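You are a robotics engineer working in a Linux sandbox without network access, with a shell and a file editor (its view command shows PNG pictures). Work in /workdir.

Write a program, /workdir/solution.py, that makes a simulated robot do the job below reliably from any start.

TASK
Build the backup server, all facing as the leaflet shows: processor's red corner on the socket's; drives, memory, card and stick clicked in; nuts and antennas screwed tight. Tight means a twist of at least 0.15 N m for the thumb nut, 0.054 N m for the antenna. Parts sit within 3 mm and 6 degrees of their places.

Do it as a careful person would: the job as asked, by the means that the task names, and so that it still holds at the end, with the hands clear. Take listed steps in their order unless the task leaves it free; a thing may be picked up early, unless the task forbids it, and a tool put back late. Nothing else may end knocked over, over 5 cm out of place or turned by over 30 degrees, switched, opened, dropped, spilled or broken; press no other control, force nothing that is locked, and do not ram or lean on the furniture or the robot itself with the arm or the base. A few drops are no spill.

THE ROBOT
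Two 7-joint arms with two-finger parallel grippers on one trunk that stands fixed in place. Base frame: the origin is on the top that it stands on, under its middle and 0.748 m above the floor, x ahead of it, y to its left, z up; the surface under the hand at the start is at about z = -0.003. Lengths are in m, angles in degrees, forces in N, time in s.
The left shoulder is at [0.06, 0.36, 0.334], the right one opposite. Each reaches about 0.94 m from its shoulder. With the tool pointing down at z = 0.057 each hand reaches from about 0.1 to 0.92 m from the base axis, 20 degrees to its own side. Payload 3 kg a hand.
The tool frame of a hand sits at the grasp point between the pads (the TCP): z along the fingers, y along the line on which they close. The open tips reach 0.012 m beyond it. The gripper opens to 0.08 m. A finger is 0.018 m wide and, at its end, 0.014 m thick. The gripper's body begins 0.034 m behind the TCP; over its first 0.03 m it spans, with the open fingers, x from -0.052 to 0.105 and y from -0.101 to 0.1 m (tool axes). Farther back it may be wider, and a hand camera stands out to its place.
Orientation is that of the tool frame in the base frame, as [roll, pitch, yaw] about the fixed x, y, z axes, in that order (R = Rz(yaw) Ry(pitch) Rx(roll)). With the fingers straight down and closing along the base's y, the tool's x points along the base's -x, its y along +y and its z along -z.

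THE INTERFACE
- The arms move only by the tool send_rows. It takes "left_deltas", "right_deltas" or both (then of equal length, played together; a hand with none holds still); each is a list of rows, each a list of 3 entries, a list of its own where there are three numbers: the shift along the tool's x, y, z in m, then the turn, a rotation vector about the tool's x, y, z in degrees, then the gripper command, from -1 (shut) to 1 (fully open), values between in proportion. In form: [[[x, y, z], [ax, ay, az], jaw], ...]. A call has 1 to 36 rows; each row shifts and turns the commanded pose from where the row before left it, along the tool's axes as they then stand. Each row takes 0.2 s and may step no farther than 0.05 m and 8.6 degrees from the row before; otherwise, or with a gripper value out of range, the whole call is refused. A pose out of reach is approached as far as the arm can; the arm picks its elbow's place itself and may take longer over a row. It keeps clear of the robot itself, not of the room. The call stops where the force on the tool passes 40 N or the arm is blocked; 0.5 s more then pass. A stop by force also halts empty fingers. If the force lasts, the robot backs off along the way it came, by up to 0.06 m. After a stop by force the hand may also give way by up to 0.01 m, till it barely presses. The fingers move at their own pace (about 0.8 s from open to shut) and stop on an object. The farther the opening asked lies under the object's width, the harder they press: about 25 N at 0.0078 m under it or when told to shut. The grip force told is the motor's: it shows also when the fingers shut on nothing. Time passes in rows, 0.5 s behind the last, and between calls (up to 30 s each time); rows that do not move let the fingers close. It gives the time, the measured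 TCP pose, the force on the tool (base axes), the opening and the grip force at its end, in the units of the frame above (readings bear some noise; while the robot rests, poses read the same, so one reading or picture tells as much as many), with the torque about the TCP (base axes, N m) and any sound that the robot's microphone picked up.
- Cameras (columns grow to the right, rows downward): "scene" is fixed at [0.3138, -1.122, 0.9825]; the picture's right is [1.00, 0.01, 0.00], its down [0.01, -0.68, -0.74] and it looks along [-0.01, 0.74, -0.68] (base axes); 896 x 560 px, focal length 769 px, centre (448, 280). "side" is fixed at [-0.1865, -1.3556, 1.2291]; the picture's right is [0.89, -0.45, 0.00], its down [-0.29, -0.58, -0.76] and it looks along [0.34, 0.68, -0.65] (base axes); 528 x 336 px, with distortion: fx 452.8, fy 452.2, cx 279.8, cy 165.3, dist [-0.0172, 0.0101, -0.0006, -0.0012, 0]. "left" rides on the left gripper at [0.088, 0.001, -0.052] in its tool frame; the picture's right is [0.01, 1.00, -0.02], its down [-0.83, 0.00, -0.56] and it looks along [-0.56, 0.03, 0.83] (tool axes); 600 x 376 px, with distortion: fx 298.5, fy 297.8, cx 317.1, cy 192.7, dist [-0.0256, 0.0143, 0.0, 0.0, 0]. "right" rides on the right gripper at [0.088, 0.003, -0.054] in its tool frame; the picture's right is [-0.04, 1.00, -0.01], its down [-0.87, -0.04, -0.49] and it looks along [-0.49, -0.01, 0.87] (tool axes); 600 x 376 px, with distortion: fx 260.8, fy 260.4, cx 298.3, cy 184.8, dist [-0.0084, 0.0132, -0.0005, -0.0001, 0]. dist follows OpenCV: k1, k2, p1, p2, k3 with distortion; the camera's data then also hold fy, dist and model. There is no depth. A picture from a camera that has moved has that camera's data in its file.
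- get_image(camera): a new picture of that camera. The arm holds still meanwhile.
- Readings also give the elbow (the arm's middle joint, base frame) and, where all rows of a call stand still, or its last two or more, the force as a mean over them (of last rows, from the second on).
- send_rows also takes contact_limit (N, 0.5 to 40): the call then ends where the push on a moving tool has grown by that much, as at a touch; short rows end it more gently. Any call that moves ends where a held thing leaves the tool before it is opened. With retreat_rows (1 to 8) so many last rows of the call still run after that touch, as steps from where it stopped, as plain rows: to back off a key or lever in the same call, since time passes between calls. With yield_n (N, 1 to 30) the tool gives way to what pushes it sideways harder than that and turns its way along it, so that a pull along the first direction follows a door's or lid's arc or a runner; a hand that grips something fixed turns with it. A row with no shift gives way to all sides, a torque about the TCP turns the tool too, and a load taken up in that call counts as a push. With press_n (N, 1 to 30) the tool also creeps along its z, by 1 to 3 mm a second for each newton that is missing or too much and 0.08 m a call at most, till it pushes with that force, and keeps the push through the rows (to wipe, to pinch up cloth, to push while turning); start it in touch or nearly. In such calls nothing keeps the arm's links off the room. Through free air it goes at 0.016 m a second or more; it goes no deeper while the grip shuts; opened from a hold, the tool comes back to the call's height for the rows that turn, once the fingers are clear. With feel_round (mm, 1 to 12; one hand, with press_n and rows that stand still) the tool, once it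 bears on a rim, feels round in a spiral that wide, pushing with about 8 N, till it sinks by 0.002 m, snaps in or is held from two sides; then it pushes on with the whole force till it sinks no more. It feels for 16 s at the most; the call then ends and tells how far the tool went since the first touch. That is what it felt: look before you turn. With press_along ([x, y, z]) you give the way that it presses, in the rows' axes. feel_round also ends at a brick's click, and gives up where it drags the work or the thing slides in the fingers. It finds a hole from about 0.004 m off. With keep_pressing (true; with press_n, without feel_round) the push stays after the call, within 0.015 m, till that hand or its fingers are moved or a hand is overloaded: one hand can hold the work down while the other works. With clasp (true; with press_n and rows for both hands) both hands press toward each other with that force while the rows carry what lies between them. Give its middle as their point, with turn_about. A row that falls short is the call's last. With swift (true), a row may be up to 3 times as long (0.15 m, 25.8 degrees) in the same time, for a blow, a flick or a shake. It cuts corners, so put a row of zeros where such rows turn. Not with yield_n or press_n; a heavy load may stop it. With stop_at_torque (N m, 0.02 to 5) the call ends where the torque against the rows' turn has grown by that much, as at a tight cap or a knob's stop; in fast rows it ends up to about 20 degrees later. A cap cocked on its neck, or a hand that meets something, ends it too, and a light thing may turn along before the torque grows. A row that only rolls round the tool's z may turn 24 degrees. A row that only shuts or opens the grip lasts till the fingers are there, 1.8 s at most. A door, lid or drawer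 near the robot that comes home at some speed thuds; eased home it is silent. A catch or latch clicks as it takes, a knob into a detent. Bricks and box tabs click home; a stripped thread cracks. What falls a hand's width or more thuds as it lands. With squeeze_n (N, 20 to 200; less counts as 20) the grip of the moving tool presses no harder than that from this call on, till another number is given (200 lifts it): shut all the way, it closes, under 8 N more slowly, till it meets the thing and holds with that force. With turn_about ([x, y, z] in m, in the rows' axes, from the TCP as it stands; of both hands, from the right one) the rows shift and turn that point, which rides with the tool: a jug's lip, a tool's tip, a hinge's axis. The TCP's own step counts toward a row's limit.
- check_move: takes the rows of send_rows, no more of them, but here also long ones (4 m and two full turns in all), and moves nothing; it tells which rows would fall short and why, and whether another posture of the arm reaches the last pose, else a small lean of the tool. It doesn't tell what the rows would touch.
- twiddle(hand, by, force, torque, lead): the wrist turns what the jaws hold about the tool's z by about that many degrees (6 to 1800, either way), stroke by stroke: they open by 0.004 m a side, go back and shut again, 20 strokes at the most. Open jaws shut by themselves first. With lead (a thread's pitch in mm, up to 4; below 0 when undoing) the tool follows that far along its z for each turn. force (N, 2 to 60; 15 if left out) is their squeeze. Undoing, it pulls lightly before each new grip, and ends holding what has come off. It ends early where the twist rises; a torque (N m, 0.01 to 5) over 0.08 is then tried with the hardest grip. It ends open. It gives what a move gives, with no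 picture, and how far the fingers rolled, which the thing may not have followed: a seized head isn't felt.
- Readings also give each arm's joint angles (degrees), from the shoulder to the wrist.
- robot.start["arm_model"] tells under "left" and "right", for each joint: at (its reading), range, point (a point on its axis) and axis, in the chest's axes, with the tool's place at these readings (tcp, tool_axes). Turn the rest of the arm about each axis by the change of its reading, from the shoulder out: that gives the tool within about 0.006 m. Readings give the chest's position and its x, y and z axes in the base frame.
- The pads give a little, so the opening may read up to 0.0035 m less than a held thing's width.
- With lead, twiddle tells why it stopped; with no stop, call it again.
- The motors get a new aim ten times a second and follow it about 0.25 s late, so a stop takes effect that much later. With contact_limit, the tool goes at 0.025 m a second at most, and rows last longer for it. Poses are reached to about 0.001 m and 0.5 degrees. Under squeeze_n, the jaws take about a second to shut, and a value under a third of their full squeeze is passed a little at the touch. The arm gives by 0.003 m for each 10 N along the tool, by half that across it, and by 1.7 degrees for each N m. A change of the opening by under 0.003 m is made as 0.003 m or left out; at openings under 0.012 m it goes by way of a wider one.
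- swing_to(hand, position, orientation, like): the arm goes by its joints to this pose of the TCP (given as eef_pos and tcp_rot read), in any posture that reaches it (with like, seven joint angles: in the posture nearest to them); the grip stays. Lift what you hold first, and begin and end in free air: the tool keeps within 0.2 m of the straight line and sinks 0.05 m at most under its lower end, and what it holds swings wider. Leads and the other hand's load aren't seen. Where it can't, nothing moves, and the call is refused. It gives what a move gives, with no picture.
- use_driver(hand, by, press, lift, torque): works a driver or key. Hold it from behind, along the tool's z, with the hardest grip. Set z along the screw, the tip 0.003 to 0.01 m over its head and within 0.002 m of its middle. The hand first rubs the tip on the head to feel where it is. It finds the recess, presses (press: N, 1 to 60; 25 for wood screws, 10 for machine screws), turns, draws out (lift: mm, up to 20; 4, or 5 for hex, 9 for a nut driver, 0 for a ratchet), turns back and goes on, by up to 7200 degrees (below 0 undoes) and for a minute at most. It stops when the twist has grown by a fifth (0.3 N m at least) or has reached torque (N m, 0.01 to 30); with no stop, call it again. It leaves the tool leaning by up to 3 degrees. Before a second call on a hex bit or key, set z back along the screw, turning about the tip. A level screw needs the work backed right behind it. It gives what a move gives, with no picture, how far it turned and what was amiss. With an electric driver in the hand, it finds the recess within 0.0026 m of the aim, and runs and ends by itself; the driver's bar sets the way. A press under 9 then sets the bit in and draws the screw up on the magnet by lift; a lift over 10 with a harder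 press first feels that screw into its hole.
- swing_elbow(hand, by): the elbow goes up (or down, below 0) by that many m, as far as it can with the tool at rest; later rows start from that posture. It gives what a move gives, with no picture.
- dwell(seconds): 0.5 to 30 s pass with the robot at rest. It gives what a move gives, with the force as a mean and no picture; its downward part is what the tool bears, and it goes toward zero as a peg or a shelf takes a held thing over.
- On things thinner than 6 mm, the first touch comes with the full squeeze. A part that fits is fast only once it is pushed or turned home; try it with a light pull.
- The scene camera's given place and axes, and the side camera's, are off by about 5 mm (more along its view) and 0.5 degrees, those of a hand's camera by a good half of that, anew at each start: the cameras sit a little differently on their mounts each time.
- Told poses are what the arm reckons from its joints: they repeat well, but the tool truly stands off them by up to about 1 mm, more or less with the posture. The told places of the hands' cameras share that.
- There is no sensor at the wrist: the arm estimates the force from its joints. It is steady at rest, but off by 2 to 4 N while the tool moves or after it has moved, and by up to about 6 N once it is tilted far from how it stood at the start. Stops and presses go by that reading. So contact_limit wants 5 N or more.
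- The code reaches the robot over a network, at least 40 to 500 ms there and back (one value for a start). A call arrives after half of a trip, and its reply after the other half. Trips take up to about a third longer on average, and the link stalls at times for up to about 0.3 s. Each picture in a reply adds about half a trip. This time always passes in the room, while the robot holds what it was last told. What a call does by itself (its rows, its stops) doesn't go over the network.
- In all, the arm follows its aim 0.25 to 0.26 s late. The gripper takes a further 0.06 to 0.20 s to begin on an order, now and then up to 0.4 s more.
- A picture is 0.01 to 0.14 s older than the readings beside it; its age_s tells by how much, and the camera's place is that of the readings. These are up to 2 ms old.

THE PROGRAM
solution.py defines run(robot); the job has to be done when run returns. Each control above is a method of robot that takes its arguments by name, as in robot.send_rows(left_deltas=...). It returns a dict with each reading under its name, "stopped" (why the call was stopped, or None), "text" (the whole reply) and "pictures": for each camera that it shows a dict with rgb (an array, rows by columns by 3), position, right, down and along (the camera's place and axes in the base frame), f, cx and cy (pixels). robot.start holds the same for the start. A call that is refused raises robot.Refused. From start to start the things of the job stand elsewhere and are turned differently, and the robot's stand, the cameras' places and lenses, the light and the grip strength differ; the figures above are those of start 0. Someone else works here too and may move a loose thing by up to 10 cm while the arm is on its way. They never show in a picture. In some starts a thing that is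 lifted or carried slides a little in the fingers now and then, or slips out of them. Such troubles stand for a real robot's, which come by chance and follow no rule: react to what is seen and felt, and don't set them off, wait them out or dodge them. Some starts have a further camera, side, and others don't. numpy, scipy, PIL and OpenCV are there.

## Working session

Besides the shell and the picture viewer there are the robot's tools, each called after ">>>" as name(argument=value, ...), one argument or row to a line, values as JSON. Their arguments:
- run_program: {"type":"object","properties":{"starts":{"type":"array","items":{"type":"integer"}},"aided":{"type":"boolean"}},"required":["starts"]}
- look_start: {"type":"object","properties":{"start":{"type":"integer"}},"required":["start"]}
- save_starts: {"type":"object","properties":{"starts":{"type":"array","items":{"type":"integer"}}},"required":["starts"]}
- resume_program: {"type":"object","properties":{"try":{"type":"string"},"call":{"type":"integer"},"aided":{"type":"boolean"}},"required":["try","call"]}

Start 0 reads:
time: 0.0
left_eef_pos: [0.5402, 0.1054, 0.2571]
left_tcp_rot: [-180.0, 0.0, 180.0]
left_force: [0.0, 0.0, 0.0]
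left_ft_torque: [0.0, 0.0, 0.0]
left_gripper_width: 0.08
left_grasp_force: 0.1
left_joint angles: [65.4, 5.4, -37.9, 124.9, 4.2, 50.9, 24.9]
left_elbow: [0.145, 0.2951, 0.6431]
right_eef_pos: [0.5435, -0.3734, 0.2987]
right_tcp_rot: [-179.9, 0.0, -179.9]
right_force: [0.0, 0.0, 0.0]
right_ft_torque: [0.0, 0.0, 0.0]
right_gripper_width: 0.08
right_grasp_force: 0.1
right_joint angles: [-1.9, -8.6, 0.3, 133.7, 0.0, 54.9, -1.6]
right_elbow: [0.0941, -0.3609, 0.6591]
chest position: [0.0002, -0.0001, 0.3339]
chest axes: [[1.0, 0.0002, 0.0], [-0.0002, 1.0, 0.0], [0.0, 0.0, 1.0]]
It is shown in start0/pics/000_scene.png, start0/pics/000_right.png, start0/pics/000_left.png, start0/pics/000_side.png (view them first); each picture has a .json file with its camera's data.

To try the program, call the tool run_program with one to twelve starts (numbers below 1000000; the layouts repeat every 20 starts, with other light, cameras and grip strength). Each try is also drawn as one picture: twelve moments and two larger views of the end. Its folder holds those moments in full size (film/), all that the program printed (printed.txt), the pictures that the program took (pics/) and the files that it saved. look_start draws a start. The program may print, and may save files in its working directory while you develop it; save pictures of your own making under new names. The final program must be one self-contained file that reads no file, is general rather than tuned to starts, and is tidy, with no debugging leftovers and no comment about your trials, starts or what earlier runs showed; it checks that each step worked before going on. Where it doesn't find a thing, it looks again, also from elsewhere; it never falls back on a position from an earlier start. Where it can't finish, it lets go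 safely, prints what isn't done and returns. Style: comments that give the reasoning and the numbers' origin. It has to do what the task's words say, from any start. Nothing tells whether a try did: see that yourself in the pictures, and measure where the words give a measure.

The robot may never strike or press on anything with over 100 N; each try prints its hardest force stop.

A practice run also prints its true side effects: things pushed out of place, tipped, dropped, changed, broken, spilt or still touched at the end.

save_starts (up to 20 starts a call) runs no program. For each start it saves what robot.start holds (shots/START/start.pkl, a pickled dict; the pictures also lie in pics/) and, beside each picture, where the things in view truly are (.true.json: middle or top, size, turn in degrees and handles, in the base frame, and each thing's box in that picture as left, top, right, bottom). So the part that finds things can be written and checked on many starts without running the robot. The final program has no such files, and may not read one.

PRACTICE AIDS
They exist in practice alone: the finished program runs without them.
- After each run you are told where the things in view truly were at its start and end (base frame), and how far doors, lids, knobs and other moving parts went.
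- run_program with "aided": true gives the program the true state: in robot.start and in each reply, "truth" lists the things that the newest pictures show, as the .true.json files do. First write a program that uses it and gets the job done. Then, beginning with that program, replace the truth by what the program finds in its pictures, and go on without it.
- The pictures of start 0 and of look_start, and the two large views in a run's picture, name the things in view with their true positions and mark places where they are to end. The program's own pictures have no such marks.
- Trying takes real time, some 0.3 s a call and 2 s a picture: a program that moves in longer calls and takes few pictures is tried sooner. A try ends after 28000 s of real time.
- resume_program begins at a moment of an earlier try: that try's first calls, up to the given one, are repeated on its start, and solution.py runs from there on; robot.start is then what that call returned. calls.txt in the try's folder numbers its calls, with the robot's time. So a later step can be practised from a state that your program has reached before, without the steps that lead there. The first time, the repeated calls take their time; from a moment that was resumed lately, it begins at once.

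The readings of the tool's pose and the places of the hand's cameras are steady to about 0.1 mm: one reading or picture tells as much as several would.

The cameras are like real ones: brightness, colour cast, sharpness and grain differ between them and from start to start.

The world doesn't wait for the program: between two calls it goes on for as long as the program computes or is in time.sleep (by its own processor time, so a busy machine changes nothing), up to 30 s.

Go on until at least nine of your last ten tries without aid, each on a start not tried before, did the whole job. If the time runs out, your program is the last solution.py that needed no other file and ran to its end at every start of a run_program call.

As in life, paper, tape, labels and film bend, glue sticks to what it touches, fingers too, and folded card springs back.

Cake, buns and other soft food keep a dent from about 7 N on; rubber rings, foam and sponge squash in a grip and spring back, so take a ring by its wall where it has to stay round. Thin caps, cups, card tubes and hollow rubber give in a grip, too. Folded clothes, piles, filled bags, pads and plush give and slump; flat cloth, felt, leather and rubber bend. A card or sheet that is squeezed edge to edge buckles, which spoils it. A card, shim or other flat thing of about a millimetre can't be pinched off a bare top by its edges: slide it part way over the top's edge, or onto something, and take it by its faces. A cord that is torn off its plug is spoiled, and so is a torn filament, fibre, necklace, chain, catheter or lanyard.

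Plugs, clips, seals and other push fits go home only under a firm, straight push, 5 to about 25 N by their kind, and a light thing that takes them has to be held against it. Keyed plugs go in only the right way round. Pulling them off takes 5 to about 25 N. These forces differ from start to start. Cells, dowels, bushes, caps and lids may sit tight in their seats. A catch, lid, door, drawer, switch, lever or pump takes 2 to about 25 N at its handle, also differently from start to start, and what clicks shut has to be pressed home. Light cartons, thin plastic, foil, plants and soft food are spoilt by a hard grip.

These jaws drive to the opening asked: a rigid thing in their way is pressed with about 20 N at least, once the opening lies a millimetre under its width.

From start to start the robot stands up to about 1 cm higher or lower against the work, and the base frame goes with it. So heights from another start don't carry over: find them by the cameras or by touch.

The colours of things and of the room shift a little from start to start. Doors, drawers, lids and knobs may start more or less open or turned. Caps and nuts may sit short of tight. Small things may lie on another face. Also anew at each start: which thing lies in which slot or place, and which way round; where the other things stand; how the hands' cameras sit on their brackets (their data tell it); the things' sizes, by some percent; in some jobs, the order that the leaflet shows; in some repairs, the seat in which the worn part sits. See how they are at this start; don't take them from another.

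```bash
cd /workdir && ls -laR . | head -50 && cat start0/pics/*.json; nproc; free -g; python3 -c "import cv2, numpy, scipy; print(cv2.__version__, numpy.__version__, scipy.__version__)"
```

```text
.:
total 16
drwxr-xr-x  4 agent agent 4096 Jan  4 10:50 .
drwxr-xr-x 22 root  root  4096 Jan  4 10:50 ..
drwxr-xr-x  2 agent agent 4096 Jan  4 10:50 pics
drwxr-xr-x  3 agent agent 4096 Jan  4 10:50 start0

./pics:
total 8
drwxr-xr-x 2 agent agent 4096 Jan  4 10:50 .
drwxr-xr-x 4 agent agent 4096 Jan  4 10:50 ..

./start0:
total 12
drwxr-xr-x 3 agent agent 4096 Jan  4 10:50 .
drwxr-xr-x 4 agent agent 4096 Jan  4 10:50 ..
drwxr-xr-x 2 agent agent 4096 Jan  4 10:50 pics

./start0/pics:
total 1676
drwxr-xr-x 2 agent agent   4096 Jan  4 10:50 .
drwxr-xr-x 3 agent agent   4096 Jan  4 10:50 ..
-rw-r--r-- 1 agent agent    269 Jan  1  1970 000_left.json
-rw-r--r-- 1 agent agent 324074 Jan  1  1970 000_left.png
-rw-r--r-- 1 agent agent    279 Jan  1  1970 000_right.json
-rw-r--r-- 1 agent agent 290361 Jan  1  1970 000_right.png
-rw-r--r-- 1 agent agent    196 Jan  1  1970 000_scene.json
-rw-r--r-- 1 agent agent 734594 Jan  1  1970 000_scene.png
-rw-r--r-- 1 agent agent    279 Jan  1  1970 000_side.json
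-rw-r--r-- 1 agent agent 335618 Jan  1  1970 000_side.png
{"position": [0.4523, 0.1061, 0.3087], "right": [-0.015, 0.9996, 0.0253], "down": [0.8288, -0.0017, 0.5596], "along": [0.5594, 0.0294, -0.8284], "f": 298.5, "cx": 317.1, "cy": 192.7, "fy": 297.8, "dist": [-0.0256, 0.0143, 0.0, 0.0, 0], "model": "radial", "age_s": 0.04}{"position": [0.4551, -0.3708, 0.3516], "right": [0.0361, 0.9993, 0.0125], "down": [0.869, -0.0376, 0.4934], "along": [0.4935, -0.0069, -0.8697], "f": 260.8, "cx": 298.3, "cy": 184.8, "fy": 260.4, "dist": [-0.0084, 0.0132, -0.0005, -0.0001, 0], "model": "radial", "age_s": 0.044}{"position": [0.3138, -1.122, 0.9825], "right": [0.9999, 0.014, 0.0], "down": [0.0095, -0.6777, -0.7353], "along": [-0.0103, 0.7352, -0.6777], "f": 769.3, "cx": 448.0, "cy": 280.0, "age_s": 0.105}{"position": [-0.1865, -1.3556, 1.2291], "right": [0.8947, -0.4467, 0.0], "down": [-0.2919, -0.5846, -0.757], "along": [0.3382, 0.6772, -0.6534], "f": 452.8, "cx": 279.8, "cy": 165.3, "fy": 452.2, "dist": [-0.0172, 0.0101, -0.0006, -0.0012, 0], "model": "radial", "age_s": 0.071}2
               total        used        free      shared  buff/cache   available
Mem:               3           0           3           0           0           3
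Swap:              0           0           0
4.12.0 2.3.5 1.16.1
```

View /workdir/start0/pics/000_scene.png

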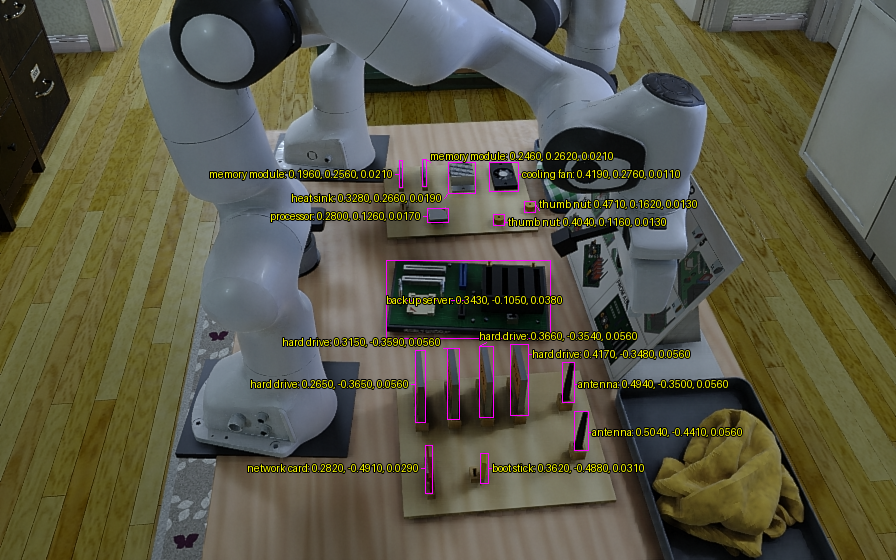

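View /workdir/start0/pics/000_right.png

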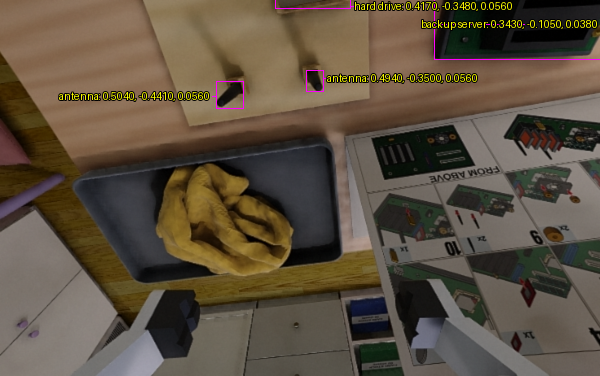

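View /workdir/start0/pics/000_left.png

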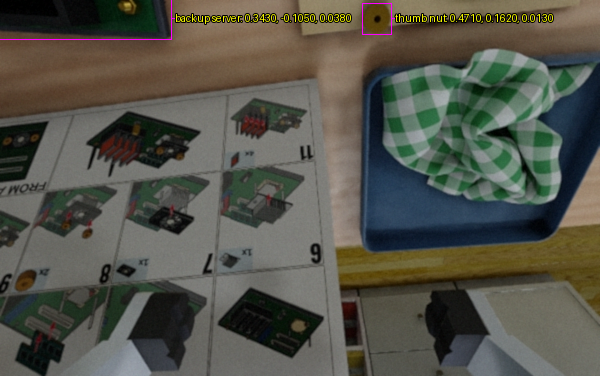

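View /workdir/start0/pics/000_side.png

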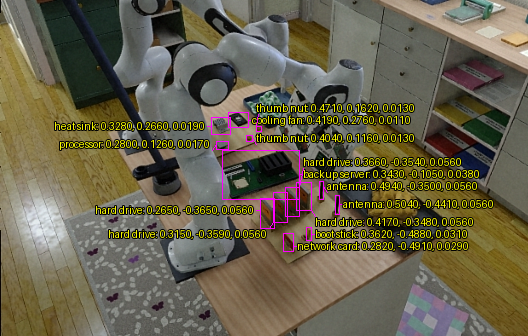

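>>> save_starts(
  starts=[0,1,2,3,4,5,6,7,8,9,10,11,12,13,14,15,16,17,18,19],
)

```text
shots/0: start.pkl, pics/000_scene.true.json, pics/000_right.true.json, pics/000_left.true.json, pics/000_side.true.json
shots/1: start.pkl, pics/000_scene.true.json, pics/000_right.true.json, pics/000_left.true.json, pics/000_side.true.json
shots/2: start.pkl, pics/000_scene.true.json, pics/000_right.true.json, pics/000_left.true.json, pics/000_side.true.json
shots/3: start.pkl, pics/000_scene.true.json, pics/000_right.true.json, pics/000_left.true.json, pics/000_side.true.json
shots/4: start.pkl, pics/000_scene.true.json, pics/000_right.true.json, pics/000_left.true.json, pics/000_side.true.json
shots/5: start.pkl, pics/000_scene.true.json, pics/000_right.true.json, pics/000_left.true.json, pics/000_side.true.json
shots/6: start.pkl, pics/000_scene.true.json, pics/000_right.true.json, pics/000_left.true.json, pics/000_side.true.json
shots/7: start.pkl, pics/000_scene.true.json, pics/000_right.true.json, pics/000_left.true.json, pics/000_side.true.json
shots/8: start.pkl, pics/000_scene.true.json, pics/000_right.true.json, pics/000_left.true.json, pics/000_side.true.json
shots/9: start.pkl, pics/000_scene.true.json, pics/000_right.true.json, pics/000_left.true.json, pics/000_side.true.json
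shots/10: start.pkl, pics/000_scene.true.json, pics/000_right.true.json, pics/000_left.true.json, pics/000_side.true.json
shots/11: start.pkl, pics/000_scene.true.json, pics/000_right.true.json, pics/000_left.true.json, pics/000_side.true.json
shots/12: start.pkl, pics/000_scene.true.json, pics/000_right.true.json, pics/000_left.true.json, pics/000_side.true.json
shots/13: start.pkl, pics/000_scene.true.json, pics/000_right.true.json, pics/000_left.true.json, pics/000_side.true.json
shots/14: start.pkl, pics/000_scene.true.json, pics/000_right.true.json, pics/000_left.true.json, pics/000_side.true.json
shots/15: start.pkl, pics/000_scene.true.json, pics/000_right.true.json, pics/000_left.true.json, pics/000_side.true.json
shots/16: start.pkl, pics/000_scene.true.json, pics/000_right.true.json, pics/000_left.true.json, pics/000_side.true.json
shots/17: start.pkl, pics/000_scene.true.json, pics/000_right.true.json, pics/000_left.true.json, pics/000_side.true.json
shots/18: start.pkl, pics/000_scene.true.json, pics/000_right.true.json, pics/000_left.true.json, pics/000_side.true.json
shots/19: start.pkl, pics/000_scene.true.json, pics/000_right.true.json, pics/000_left.true.json, pics/000_side.true.json
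```

```bash
cd /workdir && ls shots/0 shots/0/pics; cat shots/0/pics/000_scene.true.json; echo; python3 -c "
import pickle
d=pickle.load(open('shots/0/start.pkl','rb'))
for k,v in d.items():
    if k!='pictures': print(k, v)
for k,v in d['pictures'].items():
    print(k, {a:(b if a!='rgb' else b.shape) for a,b in v.items()})
"
```

```text
shots/0:
pics
start.pkl

shots/0/pics:
000_left.json
000_left.png
000_left.true.json
000_right.json
000_right.png
000_right.true.json
000_scene.json
000_scene.png
000_scene.true.json
000_side.json
000_side.png
000_side.true.json
{"time_s": 0.0, "things": [{"name": "backup server", "centre": [0.343, -0.105, 0.038], "size": [0.286, 0.178, 0.082], "yaw": -2.0, "tilt": 0, "foot_top_z": [-0.003, 0.079], "box": [386, 260, 550, 338]}, {"name": "processor", "centre": [0.28, 0.126, 0.017], "size": [0.038, 0.038, 0.006], "yaw": -172.0, "tilt": 0, "foot_top_z": [0.014, 0.02], "box": [427, 208, 448, 222]}, {"name": "heat sink", "centre": [0.328, 0.266, 0.019], "size": [0.09, 0.049, 0.029], "yaw": -84.0, "tilt": 0, "foot_top_z": [0.005, 0.033], "box": [448, 162, 475, 193]}, {"name": "cooling fan", "centre": [0.419, 0.276, 0.011], "size": [0.09, 0.051, 0.012], "yaw": -84.0, "tilt": 0, "foot_top_z": [0.005, 0.017], "box": [489, 162, 518, 191]}, {"name": "hard drive", "centre": [0.265, -0.365, 0.056], "size": [0.01, 0.071, 0.102], "yaw": -174.0, "tilt": 0, "foot_top_z": [0.005, 0.107], "box": [415, 350, 425, 422]}, {"name": "hard drive", "centre": [0.315, -0.359, 0.056], "size": [0.01, 0.071, 0.102], "yaw": -174.0, "tilt": 0, "foot_top_z": [0.005, 0.107], "box": [447, 348, 459, 419]}, {"name": "hard drive", "centre": [0.366, -0.354, 0.056], "size": [0.01, 0.071, 0.102], "yaw": -174.0, "tilt": 0, "foot_top_z": [0.005, 0.107], "box": [479, 346, 493, 417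]}, {"name": "hard drive", "centre": [0.417, -0.348, 0.056], "size": [0.01, 0.071, 0.102], "yaw": -174.0, "tilt": 0, "foot_top_z": [0.005, 0.107], "box": [510, 344, 528, 415]}, {"name": "memory module", "centre": [0.196, 0.256, 0.021], "size": [0.069, 0.003, 0.033], "yaw": 96.0, "tilt": 0, "foot_top_z": [0.005, 0.038], "box": [399, 160, 402, 187]}, {"name": "memory module", "centre": [0.246, 0.262, 0.021], "size": [0.069, 0.003, 0.033], "yaw": 96.0, "tilt": 0, "foot_top_z": [0.005, 0.038], "box": [422, 159, 426, 186]}, {"name": "network card", "centre": [0.282, -0.491, 0.029], "size": [0.006, 0.055, 0.049], "yaw": -174.0, "tilt": 1, "foot_top_z": [0.005, 0.054], "box": [425, 445, 432, 493]}, {"name": "boot stick", "centre": [0.362, -0.488, 0.031], "size": [0.018, 0.008, 0.053], "yaw": -95.0, "tilt": 0, "foot_top_z": [0.005, 0.058], "box": [480, 453, 488, 483]}, {"name": "thumb nut", "centre": [0.404, 0.116, 0.013], "size": [0.022, 0.022, 0.016], "yaw": 134.0, "tilt": 0, "foot_top_z": [0.005, 0.021], "box": [493, 214, 504, 225]}, {"name": "antenna", "centre": [0.494, -0.35, 0.056], "size": [0.012, 0.012, 0.102], "yaw": -174.0, "tilt": 0, "foot_top_z": [0.005, 0.107], "box": [562, 362, 574, 402]}, {"name": "thumb nut", "centre": [0.471, 0.162, 0.013], "size": [0.022, 0.022, 0.016], "yaw": 70.0, "tilt": 0, "foot_top_z": [0.005, 0.021], "box": [524, 201, 535, 212]}, {"name": "antenna", "centre": [0.504, -0.441, 0.056], "size": [0.012, 0.012, 0.102], "yaw": -174.0, "tilt": 0, "foot_top_z": [0.005, 0.107], "box": [574, 411, 588, 450]}]}
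stopped None
text time: 0.0
left_eef_pos: [0.5402, 0.1054, 0.2571]
left_tcp_rot: [-180.0, 0.0, 180.0]
left_force: [0.0, 0.0, 0.0]
left_ft_torque: [0.0, 0.0, 0.0]
left_gripper_width: 0.08
left_grasp_force: 0.1
left_joint angles: [65.4, 5.4, -37.9, 124.9, 4.2, 50.9, 24.9]
left_elbow: [0.145, 0.2951, 0.6431]
right_eef_pos: [0.5435, -0.3734, 0.2987]
right_tcp_rot: [-179.9, 0.0, -179.9]
right_force: [0.0, 0.0, 0.0]
right_ft_torque: [0.0, 0.0, 0.0]
right_gripper_width: 0.08
right_grasp_force: 0.1
right_joint angles: [-1.9, -8.6, 0.3, 133.7, 0.0, 54.9, -1.6]
right_elbow: [0.0941, -0.3609, 0.6591]
chest position: [0.0002, -0.0001, 0.3339]
chest axes: [[1.0, 0.0002, 0.0], [-0.0002, 1.0, 0.0], [0.0, 0.0, 1.0]]
time 0.0
left_eef_pos [0.5402, 0.1054, 0.2571]
left_tcp_rot [-180.0, 0.0, 180.0]
left_force [0.0, 0.0, 0.0]
left_ft_torque [0.0, 0.0, 0.0]
left_gripper_width 0.08
left_grasp_force 0.1
left_joint angles [65.4, 5.4, -37.9, 124.9, 4.2, 50.9, 24.9]
left_elbow [0.145, 0.2951, 0.6431]
right_eef_pos [0.5435, -0.3734, 0.2987]
right_tcp_rot [-179.9, 0.0, -179.9]
right_force [0.0, 0.0, 0.0]
right_ft_torque [0.0, 0.0, 0.0]
right_gripper_width 0.08
right_grasp_force 0.1
right_joint angles [-1.9, -8.6, 0.3, 133.7, 0.0, 54.9, -1.6]
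right_elbow [0.0941, -0.3609, 0.6591]
chest position [0.0002, -0.0001, 0.3339]
chest axes [[1.0, 0.0002, 0.0], [-0.0002, 1.0, 0.0], [0.0, 0.0, 1.0]]
arm_model {'left': {'at': [65.36, 5.38, -37.88, 124.94, 4.24, 50.85, 24.94], 'range': [[-164.0, 164.0], [-99.0, 99.0], [-164.0, 164.0], [6.0, 174.0], [-164.0, 164.0], [-33.0, 179.0], [-209.0, 119.0]], 'point': [[0.06, 0.36, 0.0], [0.06, 0.36, 0.0], [0.0723, 0.3331, 0.3146], [0.1454, 0.2953, 0.3085], [0.4601, 0.1424, 0.1301], [0.4601, 0.1424, 0.1301], [0.54, 0.1053, 0.0232]], 'axis': [[0.0, 0.0, -1.0], [0.9089, 0.417, 0.0], [-0.0391, 0.0851, -0.9956], [0.4625, 0.8848, 0.0575], [-0.7037, 0.3269, 0.6308], [0.4214, 0.9069, 0.0002], [-0.0007, 0.0001, 1.0]], 'slides': [False, False, False, False, False, False, False], 'tcp': [0.5401, 0.1053, -0.0768], 'tool_axes': [[-1.0, -0.0003, -0.0007], [-0.0003, 1.0, -0.0001], [0.0007, -0.0001, -1.0]]}, 'right': {'at': [-1.93, -8.65, 0.34, 133.74, -0.01, 54.89, -1.64], 'range': [[-164.0, 164.0], [-99.0, 99.0], [-164.0, 164.0], [6.0, 174.0], [-164.0, 164.0], [-33.0, 179.0], [-209.0, 119.0]], 'point': [[0.06, -0.36, 0.0], [0.06, -0.36, 0.0], [0.0125, -0.3584, 0.3124], [0.094, -0.3607, 0.3248], [0.4555, -0.3709, 0.1716], [0.4555, -0.3709, 0.1716], [0.5435, -0.3734, 0.0646]], 'axis': [[0.0, 0.0, 1.0], [0.0337, 0.9994, 0.0], [-0.1503, 0.0051, 0.9886], [0.0279, 0.9996, -0.0009], [0.8179, -0.0233, -0.5748], [0.0278, 0.9996, -0.001], [0.0003, -0.001, -1.0]], 'slides': [False, False, False, False, False, False, False], 'tcp': [0.5436, -0.3735, -0.0354], 'tool_axes': [[-1.0, -0.0008, -0.0003], [-0.0008, 1.0, -0.001], [0.0003, -0.001, -1.0]]}}
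scene {'position': array([ 0.3138, -1.122 ,  0.9825]), 'right': array([0.9999, 0.014 , 0.    ]), 'down': array([ 0.0095, -0.6777, -0.7353]), 'along': array([-0.0103,  0.7352, -0.6777]), 'f': 769.3, 'cx': 448.0, 'cy': 280.0, 'age_s': 0.105, 'rgb': (560, 896, 3)}
right {'position': array([ 0.4551, -0.3708,  0.3516]), 'right': array([0.0361, 0.9993, 0.0125]), 'down': array([ 0.869 , -0.0376,  0.4934]), 'along': array([ 0.4935, -0.0069, -0.8697]), 'f': 260.8, 'cx': 298.3, 'cy': 184.8, 'fy': 260.4, 'dist': array([-0.0084,  0.0132, -0.0005, -0.0001,  0.    ]), 'model': 'radial', 'age_s': 0.044, 'rgb': (376, 600, 3)}
left {'position': array([0.4523, 0.1061, 0.3087]), 'right': array([-0.015 ,  0.9996,  0.0253]), 'down': array([ 0.8288, -0.0017,  0.5596]), 'along': array([ 0.5594,  0.0294, -0.8284]), 'f': 298.5, 'cx': 317.1, 'cy': 192.7, 'fy': 297.8, 'dist': array([-0.0256,  0.0143,  0.    ,  0.    ,  0.    ]), 'model': 'radial', 'age_s': 0.04, 'rgb': (376, 600, 3)}
side {'position': array([-0.1865, -1.3556,  1.2291]), 'right': array([ 0.8947, -0.4467,  0.    ]), 'down': array([-0.2919, -0.5846, -0.757 ]), 'along': array([ 0.3382,  0.6772, -0.6534]), 'f': 452.8, 'cx': 279.8, 'cy': 165.3, 'fy': 452.2, 'dist': array([-0.0172,  0.0101, -0.0006, -0.0012,  0.    ]), 'model': 'radial', 'age_s': 0.071, 'rgb': (336, 528, 3)}
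```

```bash
cd /workdir && mkdir -p v && python3 -c "
import pickle, json, numpy as np, cv2
ims=[]
for s in range(20):
    d=pickle.load(open(f'shots/{s}/start.pkl','rb'))
    p=d['pictures']['scene']
    print(s, list(d['pictures']), p['position'], p['along'], p['f'], p['rgb'].shape, d['left_eef_pos'], d['right_eef_pos'], d['chest position'])
    ims.append(cv2.resize(p['rgb'][:,:,::-1],(640,400),interpolation=cv2.INTER_AREA))
for k in range(0,20,9):
    sub=ims[k:k+9]
    while len(sub)%3: sub.append(np.zeros_like(ims[0]))
    cv2.imwrite(f'v/scenes{k}.png', np.vstack([np.hstack(sub[i:i+3]) for i in range(0,len(sub),3)]))
for s in range(20):
    t=json.load(open(f'shots/{s}/pics/000_scene.true.json'))['things']
    print('---',s)
    for x in t: print('  ',x['name'],x['centre'],x['size'],x['yaw'],x['tilt'],x['foot_top_z'], {k:v for k,v in x.items() if k not in ('name','centre','size','yaw','tilt','foot_top_z','box')})
" > v/truth.txt; head -120 v/truth.txt
```

```text
0 ['scene', 'right', 'left', 'side'] [ 0.3138 -1.122   0.9825] [-0.0103  0.7352 -0.6777] 769.3 (560, 896, 3) [0.5402, 0.1054, 0.2571] [0.5435, -0.3734, 0.2987] [0.0002, -0.0001, 0.3339]
1 ['scene', 'right', 'left', 'side'] [ 0.2558 -0.7003  0.8715] [ 0.1508  0.5359 -0.8307] 680.6 (560, 896, 3) [0.6574, 0.2024, 0.3133] [0.5952, -0.3264, 0.3239] [0.0001, -0.0, 0.3341]
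2 ['scene', 'right', 'left', 'side'] [ 0.2535 -0.6613  0.8471] [ 0.1065  0.5626 -0.8198] 690.3 (560, 896, 3) [0.5592, 0.3183, 0.2855] [0.5182, -0.1577, 0.3157] [-0.0, -0.0001, 0.334]
3 ['scene', 'right', 'left', 'side'] [0.0354 0.6643 0.7482] [ 0.3756 -0.5925 -0.7126] 732.4 (560, 896, 3) [0.5502, 0.2696, 0.295] [0.5107, -0.2073, 0.2518] [-0.0001, -0.0001, 0.3341]
4 ['scene', 'right', 'left', 'side'] [1.044  0.4405 1.1423] [-0.5544 -0.3022 -0.7754] 769.3 (560, 896, 3) [0.5098, 0.2308, 0.2895] [0.6488, -0.1768, 0.2905] [0.0, -0.0002, 0.334]
5 ['scene', 'right', 'left', 'side'] [ 4.000e-04 -7.057e-01  8.265e-01] [ 0.328  0.533 -0.78 ] 705.6 (560, 896, 3) [0.6138, 0.1935, 0.2494] [0.4973, -0.2571, 0.2532] [0.0001, -0.0, 0.3339]
6 ['scene', 'right', 'left', 'side'] [ 0.327  -0.6619  0.7808] [ 0.0182  0.6989 -0.715 ] 558.3 (560, 896, 3) [0.498, 0.45, 0.2523] [0.5909, -0.0769, 0.3477] [0.0, -0.0001, 0.3341]
7 ['scene', 'right', 'left', 'side'] [ 0.0398 -0.7569  0.6629] [ 0.3954  0.6922 -0.6038] 629.2 (560, 896, 3) [0.5491, 0.2527, 0.2932] [0.6345, -0.1738, 0.2826] [0.0, 0.0001, 0.3339]
8 ['scene', 'right', 'left', 'side'] [0.3495 0.6459 0.7057] [-0.0691 -0.7302 -0.6797] 626.8 (560, 896, 3) [0.5343, 0.0182, 0.2547] [0.4349, -0.3266, 0.272] [0.0001, 0.0001, 0.3341]
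9 ['scene', 'right', 'left', 'side'] [0.1122 0.6985 0.8129] [ 0.1979 -0.6029 -0.7729] 718.7 (560, 896, 3) [0.4417, 0.3435, 0.3258] [0.6201, -0.1455, 0.2756] [0.0, 0.0, 0.334]
10 ['scene', 'right', 'left', 'side'] [0.1703 0.7196 0.7177] [ 0.2041 -0.7397 -0.6412] 592.8 (560, 896, 3) [0.5706, 0.2733, 0.2902] [0.4895, -0.2706, 0.2573] [-0.0001, -0.0, 0.3339]
11 ['scene', 'right', 'left', 'side'] [ 0.5497 -0.8274  0.7857] [-0.268   0.6867 -0.6758] 679.4 (560, 896, 3) [0.6783, 0.1298, 0.2556] [0.6946, -0.3603, 0.2554] [-0.0, -0.0001, 0.3341]
12 ['scene', 'right', 'left', 'side'] [0.2049 0.9594 0.6404] [ 0.0463 -0.8209 -0.5692] 614.7 (560, 896, 3) [0.453, 0.4181, 0.3352] [0.4819, 0.0519, 0.261] [-0.0, -0.0001, 0.334]
13 ['scene', 'right', 'left', 'side'] [ 0.083  -0.7689  0.8406] [ 0.2825  0.5514 -0.7849] 676.6 (560, 896, 3) [0.5536, 0.0825, 0.3321] [0.478, -0.3387, 0.3465] [-0.0001, -0.0001, 0.3342]
14 ['scene', 'right', 'left', 'side'] [ 0.0056 -0.7013  0.8258] [ 0.3665  0.5819 -0.726 ] 518.3 (560, 896, 3) [0.6628, 0.1901, 0.355] [0.4581, -0.3641, 0.3136] [-0.0001, 0.0001, 0.334]
15 ['scene', 'right', 'left', 'side'] [0.2597 0.7528 0.6641] [ 0.0765 -0.7979 -0.5979] 611.2 (560, 896, 3) [0.5673, 0.1906, 0.336] [0.6055, -0.2059, 0.333] [0.0002, 0.0001, 0.334]
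16 ['scene', 'right', 'left', 'side'] [0.3352 0.6664 0.8245] [-0.0418 -0.6263 -0.7785] 698.3 (560, 896, 3) [0.5691, 0.2193, 0.3263] [0.6161, -0.2444, 0.3348] [0.0, 0.0002, 0.334]
17 ['scene', 'right', 'left', 'side'] [ 0.0358 -0.7249  0.8139] [ 0.3185  0.5467 -0.7744] 707.4 (560, 896, 3) [0.6471, 0.1469, 0.342] [0.44, -0.3167, 0.3216] [-0.0001, 0.0, 0.3338]
18 ['scene', 'right', 'left', 'side'] [0.4477 0.6403 0.7689] [-0.1679 -0.6177 -0.7683] 628.9 (560, 896, 3) [0.6477, 0.2075, 0.2934] [0.4943, -0.2406, 0.3073] [0.0, 0.0, 0.3342]
19 ['scene', 'right', 'left', 'side'] [0.081  0.6895 0.6668] [ 0.35   -0.7221 -0.5967] 634.0 (560, 896, 3) [0.5481, 0.131, 0.315] [0.5538, -0.3272, 0.2742] [-0.0, -0.0001, 0.3339]
--- 0
   backup server [0.343, -0.105, 0.038] [0.286, 0.178, 0.082] -2.0 0 [-0.003, 0.079] {}
   processor [0.28, 0.126, 0.017] [0.038, 0.038, 0.006] -172.0 0 [0.014, 0.02] {}
   heat sink [0.328, 0.266, 0.019] [0.09, 0.049, 0.029] -84.0 0 [0.005, 0.033] {}
   cooling fan [0.419, 0.276, 0.011] [0.09, 0.051, 0.012] -84.0 0 [0.005, 0.017] {}
   hard drive [0.265, -0.365, 0.056] [0.01, 0.071, 0.102] -174.0 0 [0.005, 0.107] {}
   hard drive [0.315, -0.359, 0.056] [0.01, 0.071, 0.102] -174.0 0 [0.005, 0.107] {}
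   hard drive [0.366, -0.354, 0.056] [0.01, 0.071, 0.102] -174.0 0 [0.005, 0.107] {}
   hard drive [0.417, -0.348, 0.056] [0.01, 0.071, 0.102] -174.0 0 [0.005, 0.107] {}
   memory module [0.196, 0.256, 0.021] [0.069, 0.003, 0.033] 96.0 0 [0.005, 0.038] {}
   memory module [0.246, 0.262, 0.021] [0.069, 0.003, 0.033] 96.0 0 [0.005, 0.038] {}
   network card [0.282, -0.491, 0.029] [0.006, 0.055, 0.049] -174.0 1 [0.005, 0.054] {}
   boot stick [0.362, -0.488, 0.031] [0.018, 0.008, 0.053] -95.0 0 [0.005, 0.058] {}
   thumb nut [0.404, 0.116, 0.013] [0.022, 0.022, 0.016] 134.0 0 [0.005, 0.021] {}
   antenna [0.494, -0.35, 0.056] [0.012, 0.012, 0.102] -174.0 0 [0.005, 0.107] {}
   thumb nut [0.471, 0.162, 0.013] [0.022, 0.022, 0.016] 70.0 0 [0.005, 0.021] {}
   antenna [0.504, -0.441, 0.056] [0.012, 0.012, 0.102] -174.0 0 [0.005, 0.107] {}
--- 1
   backup server [0.399, -0.067, 0.041] [0.288, 0.179, 0.083] 92.0 0 [-0.001, 0.082] {}
   coin cell [0.251, 0.221, 0.018] [0.003, 0.021, 0.021] -16.0 0 [0.007, 0.028] {}
   processor [0.296, 0.174, 0.019] [0.039, 0.039, 0.006] 174.0 0 [0.017, 0.022] {}
   heat sink [0.367, 0.308, 0.022] [0.091, 0.049, 0.029] -94.0 0 [0.007, 0.036] {}
   cooling fan [0.459, 0.302, 0.013] [0.091, 0.052, 0.012] -94.0 0 [0.007, 0.02] {}
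   hard drive [0.229, -0.301, 0.059] [0.01, 0.072, 0.103] 1.0 0 [0.007, 0.11] {}
   hard drive [0.281, -0.301, 0.059] [0.01, 0.072, 0.103] 1.0 0 [0.007, 0.11] {}
   hard drive [0.354, -0.3, 0.059] [0.01, 0.072, 0.103] 175.0 0 [0.007, 0.11] {}
   hard drive [0.4, -0.277, 0.059] [0.01, 0.072, 0.103] 6.0 0 [0.007, 0.11] {}
   memory module [0.222, 0.318, 0.024] [0.07, 0.003, 0.033] 85.0 0 [0.007, 0.04] {}
   memory module [0.278, 0.335, 0.024] [0.07, 0.003, 0.033] 86.0 0 [0.007, 0.04] {}
   network card [0.234, -0.43, 0.032] [0.006, 0.056, 0.049] -179.0 1 [0.007, 0.057] {}
   boot stick [0.321, -0.436, 0.034] [0.019, 0.008, 0.054] 101.0 0 [0.007, 0.061] {}
   thumb nut [0.436, 0.178, 0.016] [0.023, 0.023, 0.016] 83.0 0 [0.007, 0.024] {}
   antenna [0.456, -0.333, 0.059] [0.012, 0.012, 0.103] 55.0 0 [0.007, 0.11] {}
   thumb nut [0.429, 0.135, 0.016] [0.023, 0.023, 0.016] 164.0 0 [0.007, 0.024] {}
--- 2
   backup server [0.259, 0.06, 0.037] [0.268, 0.167, 0.077] 0.0 0 [-0.002, 0.076] {}
   processor [0.336, 0.231, 0.017] [0.036, 0.036, 0.005] 1.0 0 [0.015, 0.02] {}
   heat sink [0.398, 0.361, 0.019] [0.084, 0.046, 0.027] -89.0 0 [0.006, 0.033] {}
   cooling fan [0.484, 0.362, 0.012] [0.084, 0.048, 0.012] -89.0 0 [0.006, 0.017] {}
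   hard drive [0.237, -0.266, 0.054] [0.009, 0.067, 0.096] -2.0 0 [0.006, 0.102] {}
   hard drive [0.285, -0.267, 0.054] [0.009, 0.067, 0.096] -2.0 0 [0.006, 0.102] {}
   hard drive [0.333, -0.269, 0.054] [0.009, 0.067, 0.096] -2.0 0 [0.006, 0.102] {}
   hard drive [0.381, -0.271, 0.054] [0.009, 0.067, 0.096] -2.0 0 [0.006, 0.102] {}
   memory module [0.284, 0.374, 0.021] [0.065, 0.003, 0.031] 87.0 0 [0.006, 0.037] {}
   memory module [0.329, 0.365, 0.021] [0.065, 0.003, 0.031] 90.0 0 [0.006, 0.037] {}
   network card [0.236, -0.386, 0.029] [0.005, 0.052, 0.046] 178.0 1 [0.006, 0.052] {}
   boot stick [0.321, -0.385, 0.031] [0.017, 0.008, 0.05] 72.0 0 [0.006, 0.056] {}
   thumb nut [0.41, 0.219, 0.014] [0.021, 0.021, 0.015] -160.0 0 [0.006, 0.021] {}
   antenna [0.428, -0.282, 0.054] [0.012, 0.012, 0.096] 101.0 0 [0.006, 0.102] {}
   thumb nut [0.475, 0.151, 0.006] [0.021, 0.021, 0.015] -122.0 0 [-0.002, 0.014] {}
   antenna [0.449, -0.369, 0.054] [0.012, 0.012, 0.096] 178.0 0 [0.006, 0.102] {}
--- 3
   backup server [0.297, -0.07, 0.03] [0.27, 0.168, 0.078] -26.0 0 [-0.009, 0.069] {}
   coin cell [0.221, 0.245, 0.009] [0.003, 0.019, 0.019] 176.0 0 [-0.001, 0.018] {}
   processor [0.299, 0.206, 0.01] [0.036, 0.036, 0.005] 173.0 0 [0.008, 0.013] {}
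   heat sink [0.357, 0.335, 0.012] [0.085, 0.046, 0.027] -89.0 0 [-0.001, 0.026] {}
   cooling fan [0.443, 0.336, 0.005] [0.085, 0.048, 0.012] -89.0 0 [-0.001, 0.01] {}
   hard drive [0.241, -0.289, 0.047] [0.009, 0.067, 0.096] 0.0 0 [-0.001, 0.095] {}
   hard drive [0.289, -0.289, 0.047] [0.009, 0.067, 0.096] 0.0 0 [-0.001, 0.095] {}
   hard drive [0.337, -0.289, 0.047] [0.009, 0.067, 0.096] 0.0 0 [-0.001, 0.095] {}
   hard drive [0.385, -0.288, 0.047] [0.009, 0.067, 0.096] 0.0 0 [-0.001, 0.095] {}
   memory module [0.246, 0.323, 0.014] [0.065, 0.003, 0.031] 90.0 0 [-0.001, 0.03] {}
   memory module [0.292, 0.349, 0.014] [0.065, 0.003, 0.031] 95.0 0 [-0.001, 0.03] {}
   network card [0.244, -0.409, 0.022] [0.005, 0.052, 0.046] -180.0 1 [-0.001, 0.045] {}
   boot stick [0.322, -0.41, 0.024] [0.017, 0.008, 0.05] -112.0 0 [-0.001, 0.049] {}
   thumb nut [0.441, 0.152, -0.001] [0.021, 0.021, 0.015] 116.0 0 [-0.009, 0.007] {}
   antenna [0.458, -0.298, 0.047] [0.012, 0.012, 0.096] -67.0 0 [-0.001, 0.095] {}
   thumb nut [0.375, 0.19, 0.007] [0.021, 0.021, 0.015] 172.0 0 [-0.001, 0.014] {}
--- 4
   backup server [0.305, -0.003, 0.037] [0.26, 0.162, 0.075] -120.0 0 [0.0, 0.075] {}
   processor [0.295, 0.237, 0.018] [0.035, 0.035, 0.005] 8.0 0 [0.016, 0.021] {}
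   heat sink [0.353, 0.362, 0.02] [0.082, 0.045, 0.026] -89.0 0 [0.007, 0.033] {}
   cooling fan [0.437, 0.363, 0.013] [0.082, 0.046, 0.011] -89.0 0 [0.007, 0.018] {}
   hard drive [0.243, -0.258, 0.054] [0.009, 0.065, 0.093] 0.0 0 [0.007, 0.1] {}
   hard drive [0.289, -0.258, 0.054] [0.009, 0.065, 0.093] 0.0 0 [0.007, 0.1] {}
   hard drive [0.319, -0.263, 0.054] [0.009, 0.065, 0.093] -3.0 0 [0.007, 0.1] {}
   hard drive [0.361, -0.263, 0.054] [0.009, 0.065, 0.093] 14.0 0 [0.007, 0.1] {}
   memory module [0.243, 0.353, 0.022] [0.063, 0.003, 0.03] 85.0 0 [0.007, 0.037] {}
   memory module [0.302, 0.366, 0.022] [0.063, 0.003, 0.03] 98.0 0 [0.007, 0.037] {}
   network card [0.247, -0.374, 0.029] [0.005, 0.05, 0.045] -180.0 1 [0.007, 0.052] {}
   boot stick [0.32, -0.383, 0.031] [0.017, 0.007, 0.048] 80.0 0 [0.007, 0.055] {}
   thumb nut [0.342, 0.243, 0.015] [0.02, 0.02, 0.015] 17.0 0 [0.007, 0.022] {}
   antenna [0.448, -0.286, 0.054] [0.011, 0.011, 0.093] -17.0 0 [0.007, 0.1] {}
   thumb nut [0.451, 0.231, 0.015] [0.02, 0.02, 0.015] -147.0 0 [0.007, 0.022] {}
   antenna [0.453, -0.35, 0.054] [0.011, 0.011, 0.093] -180.0 0 [0.007, 0.1] {}
--- 5
   backup server [0.335, -0.009, 0.028] [0.261, 0.162, 0.075] 175.0 0 [-0.01, 0.066] {}
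   processor [0.307, 0.156, 0.009] [0.035, 0.035, 0.005] -165.0 0 [0.006, 0.011] {}
   heat sink [0.384, 0.274, 0.011] [0.082, 0.045, 0.026] -97.0 0 [-0.002, 0.024] {}
   cooling fan [0.468, 0.265, 0.003] [0.082, 0.047, 0.011] -97.0 0 [-0.002, 0.009] {}
   hard drive [0.217, -0.336, 0.044] [0.009, 0.065, 0.093] -4.0 0 [-0.002, 0.091] {}
   hard drive [0.263, -0.339, 0.044] [0.009, 0.065, 0.093] -4.0 0 [-0.002, 0.091] {}
   hard drive [0.31, -0.342, 0.044] [0.009, 0.065, 0.093] -4.0 0 [-0.002, 0.091] {}
   hard drive [0.356, -0.345, 0.044] [0.009, 0.065, 0.093] -4.0 0 [-0.002, 0.091] {}
   memory module [0.25, 0.308, 0.013] [0.063, 0.003, 0.03] 83.0 0 [-0.002, 0.028] {}
   memory module [0.296, 0.299, 0.013] [0.063, 0.003, 0.03] 92.0 0 [-0.002, 0.028] {}
   network card [0.212, -0.452, 0.02] [0.005, 0.05, 0.045] 176.0 1 [-0.002, 0.043] {}
   boot stick [0.295, -0.439, 0.022] [0.017, 0.007, 0.048] 76.0 0 [-0.002, 0.046] {}
   thumb nut [0.362, 0.143, 0.005] [0.02, 0.02, 0.015] 144.0 0 [-0.002, 0.013] {}
   antenna [0.446, -0.349, 0.044] [0.011, 0.011, 0.093] 127.0 0 [-0.002, 0.091] {}
```

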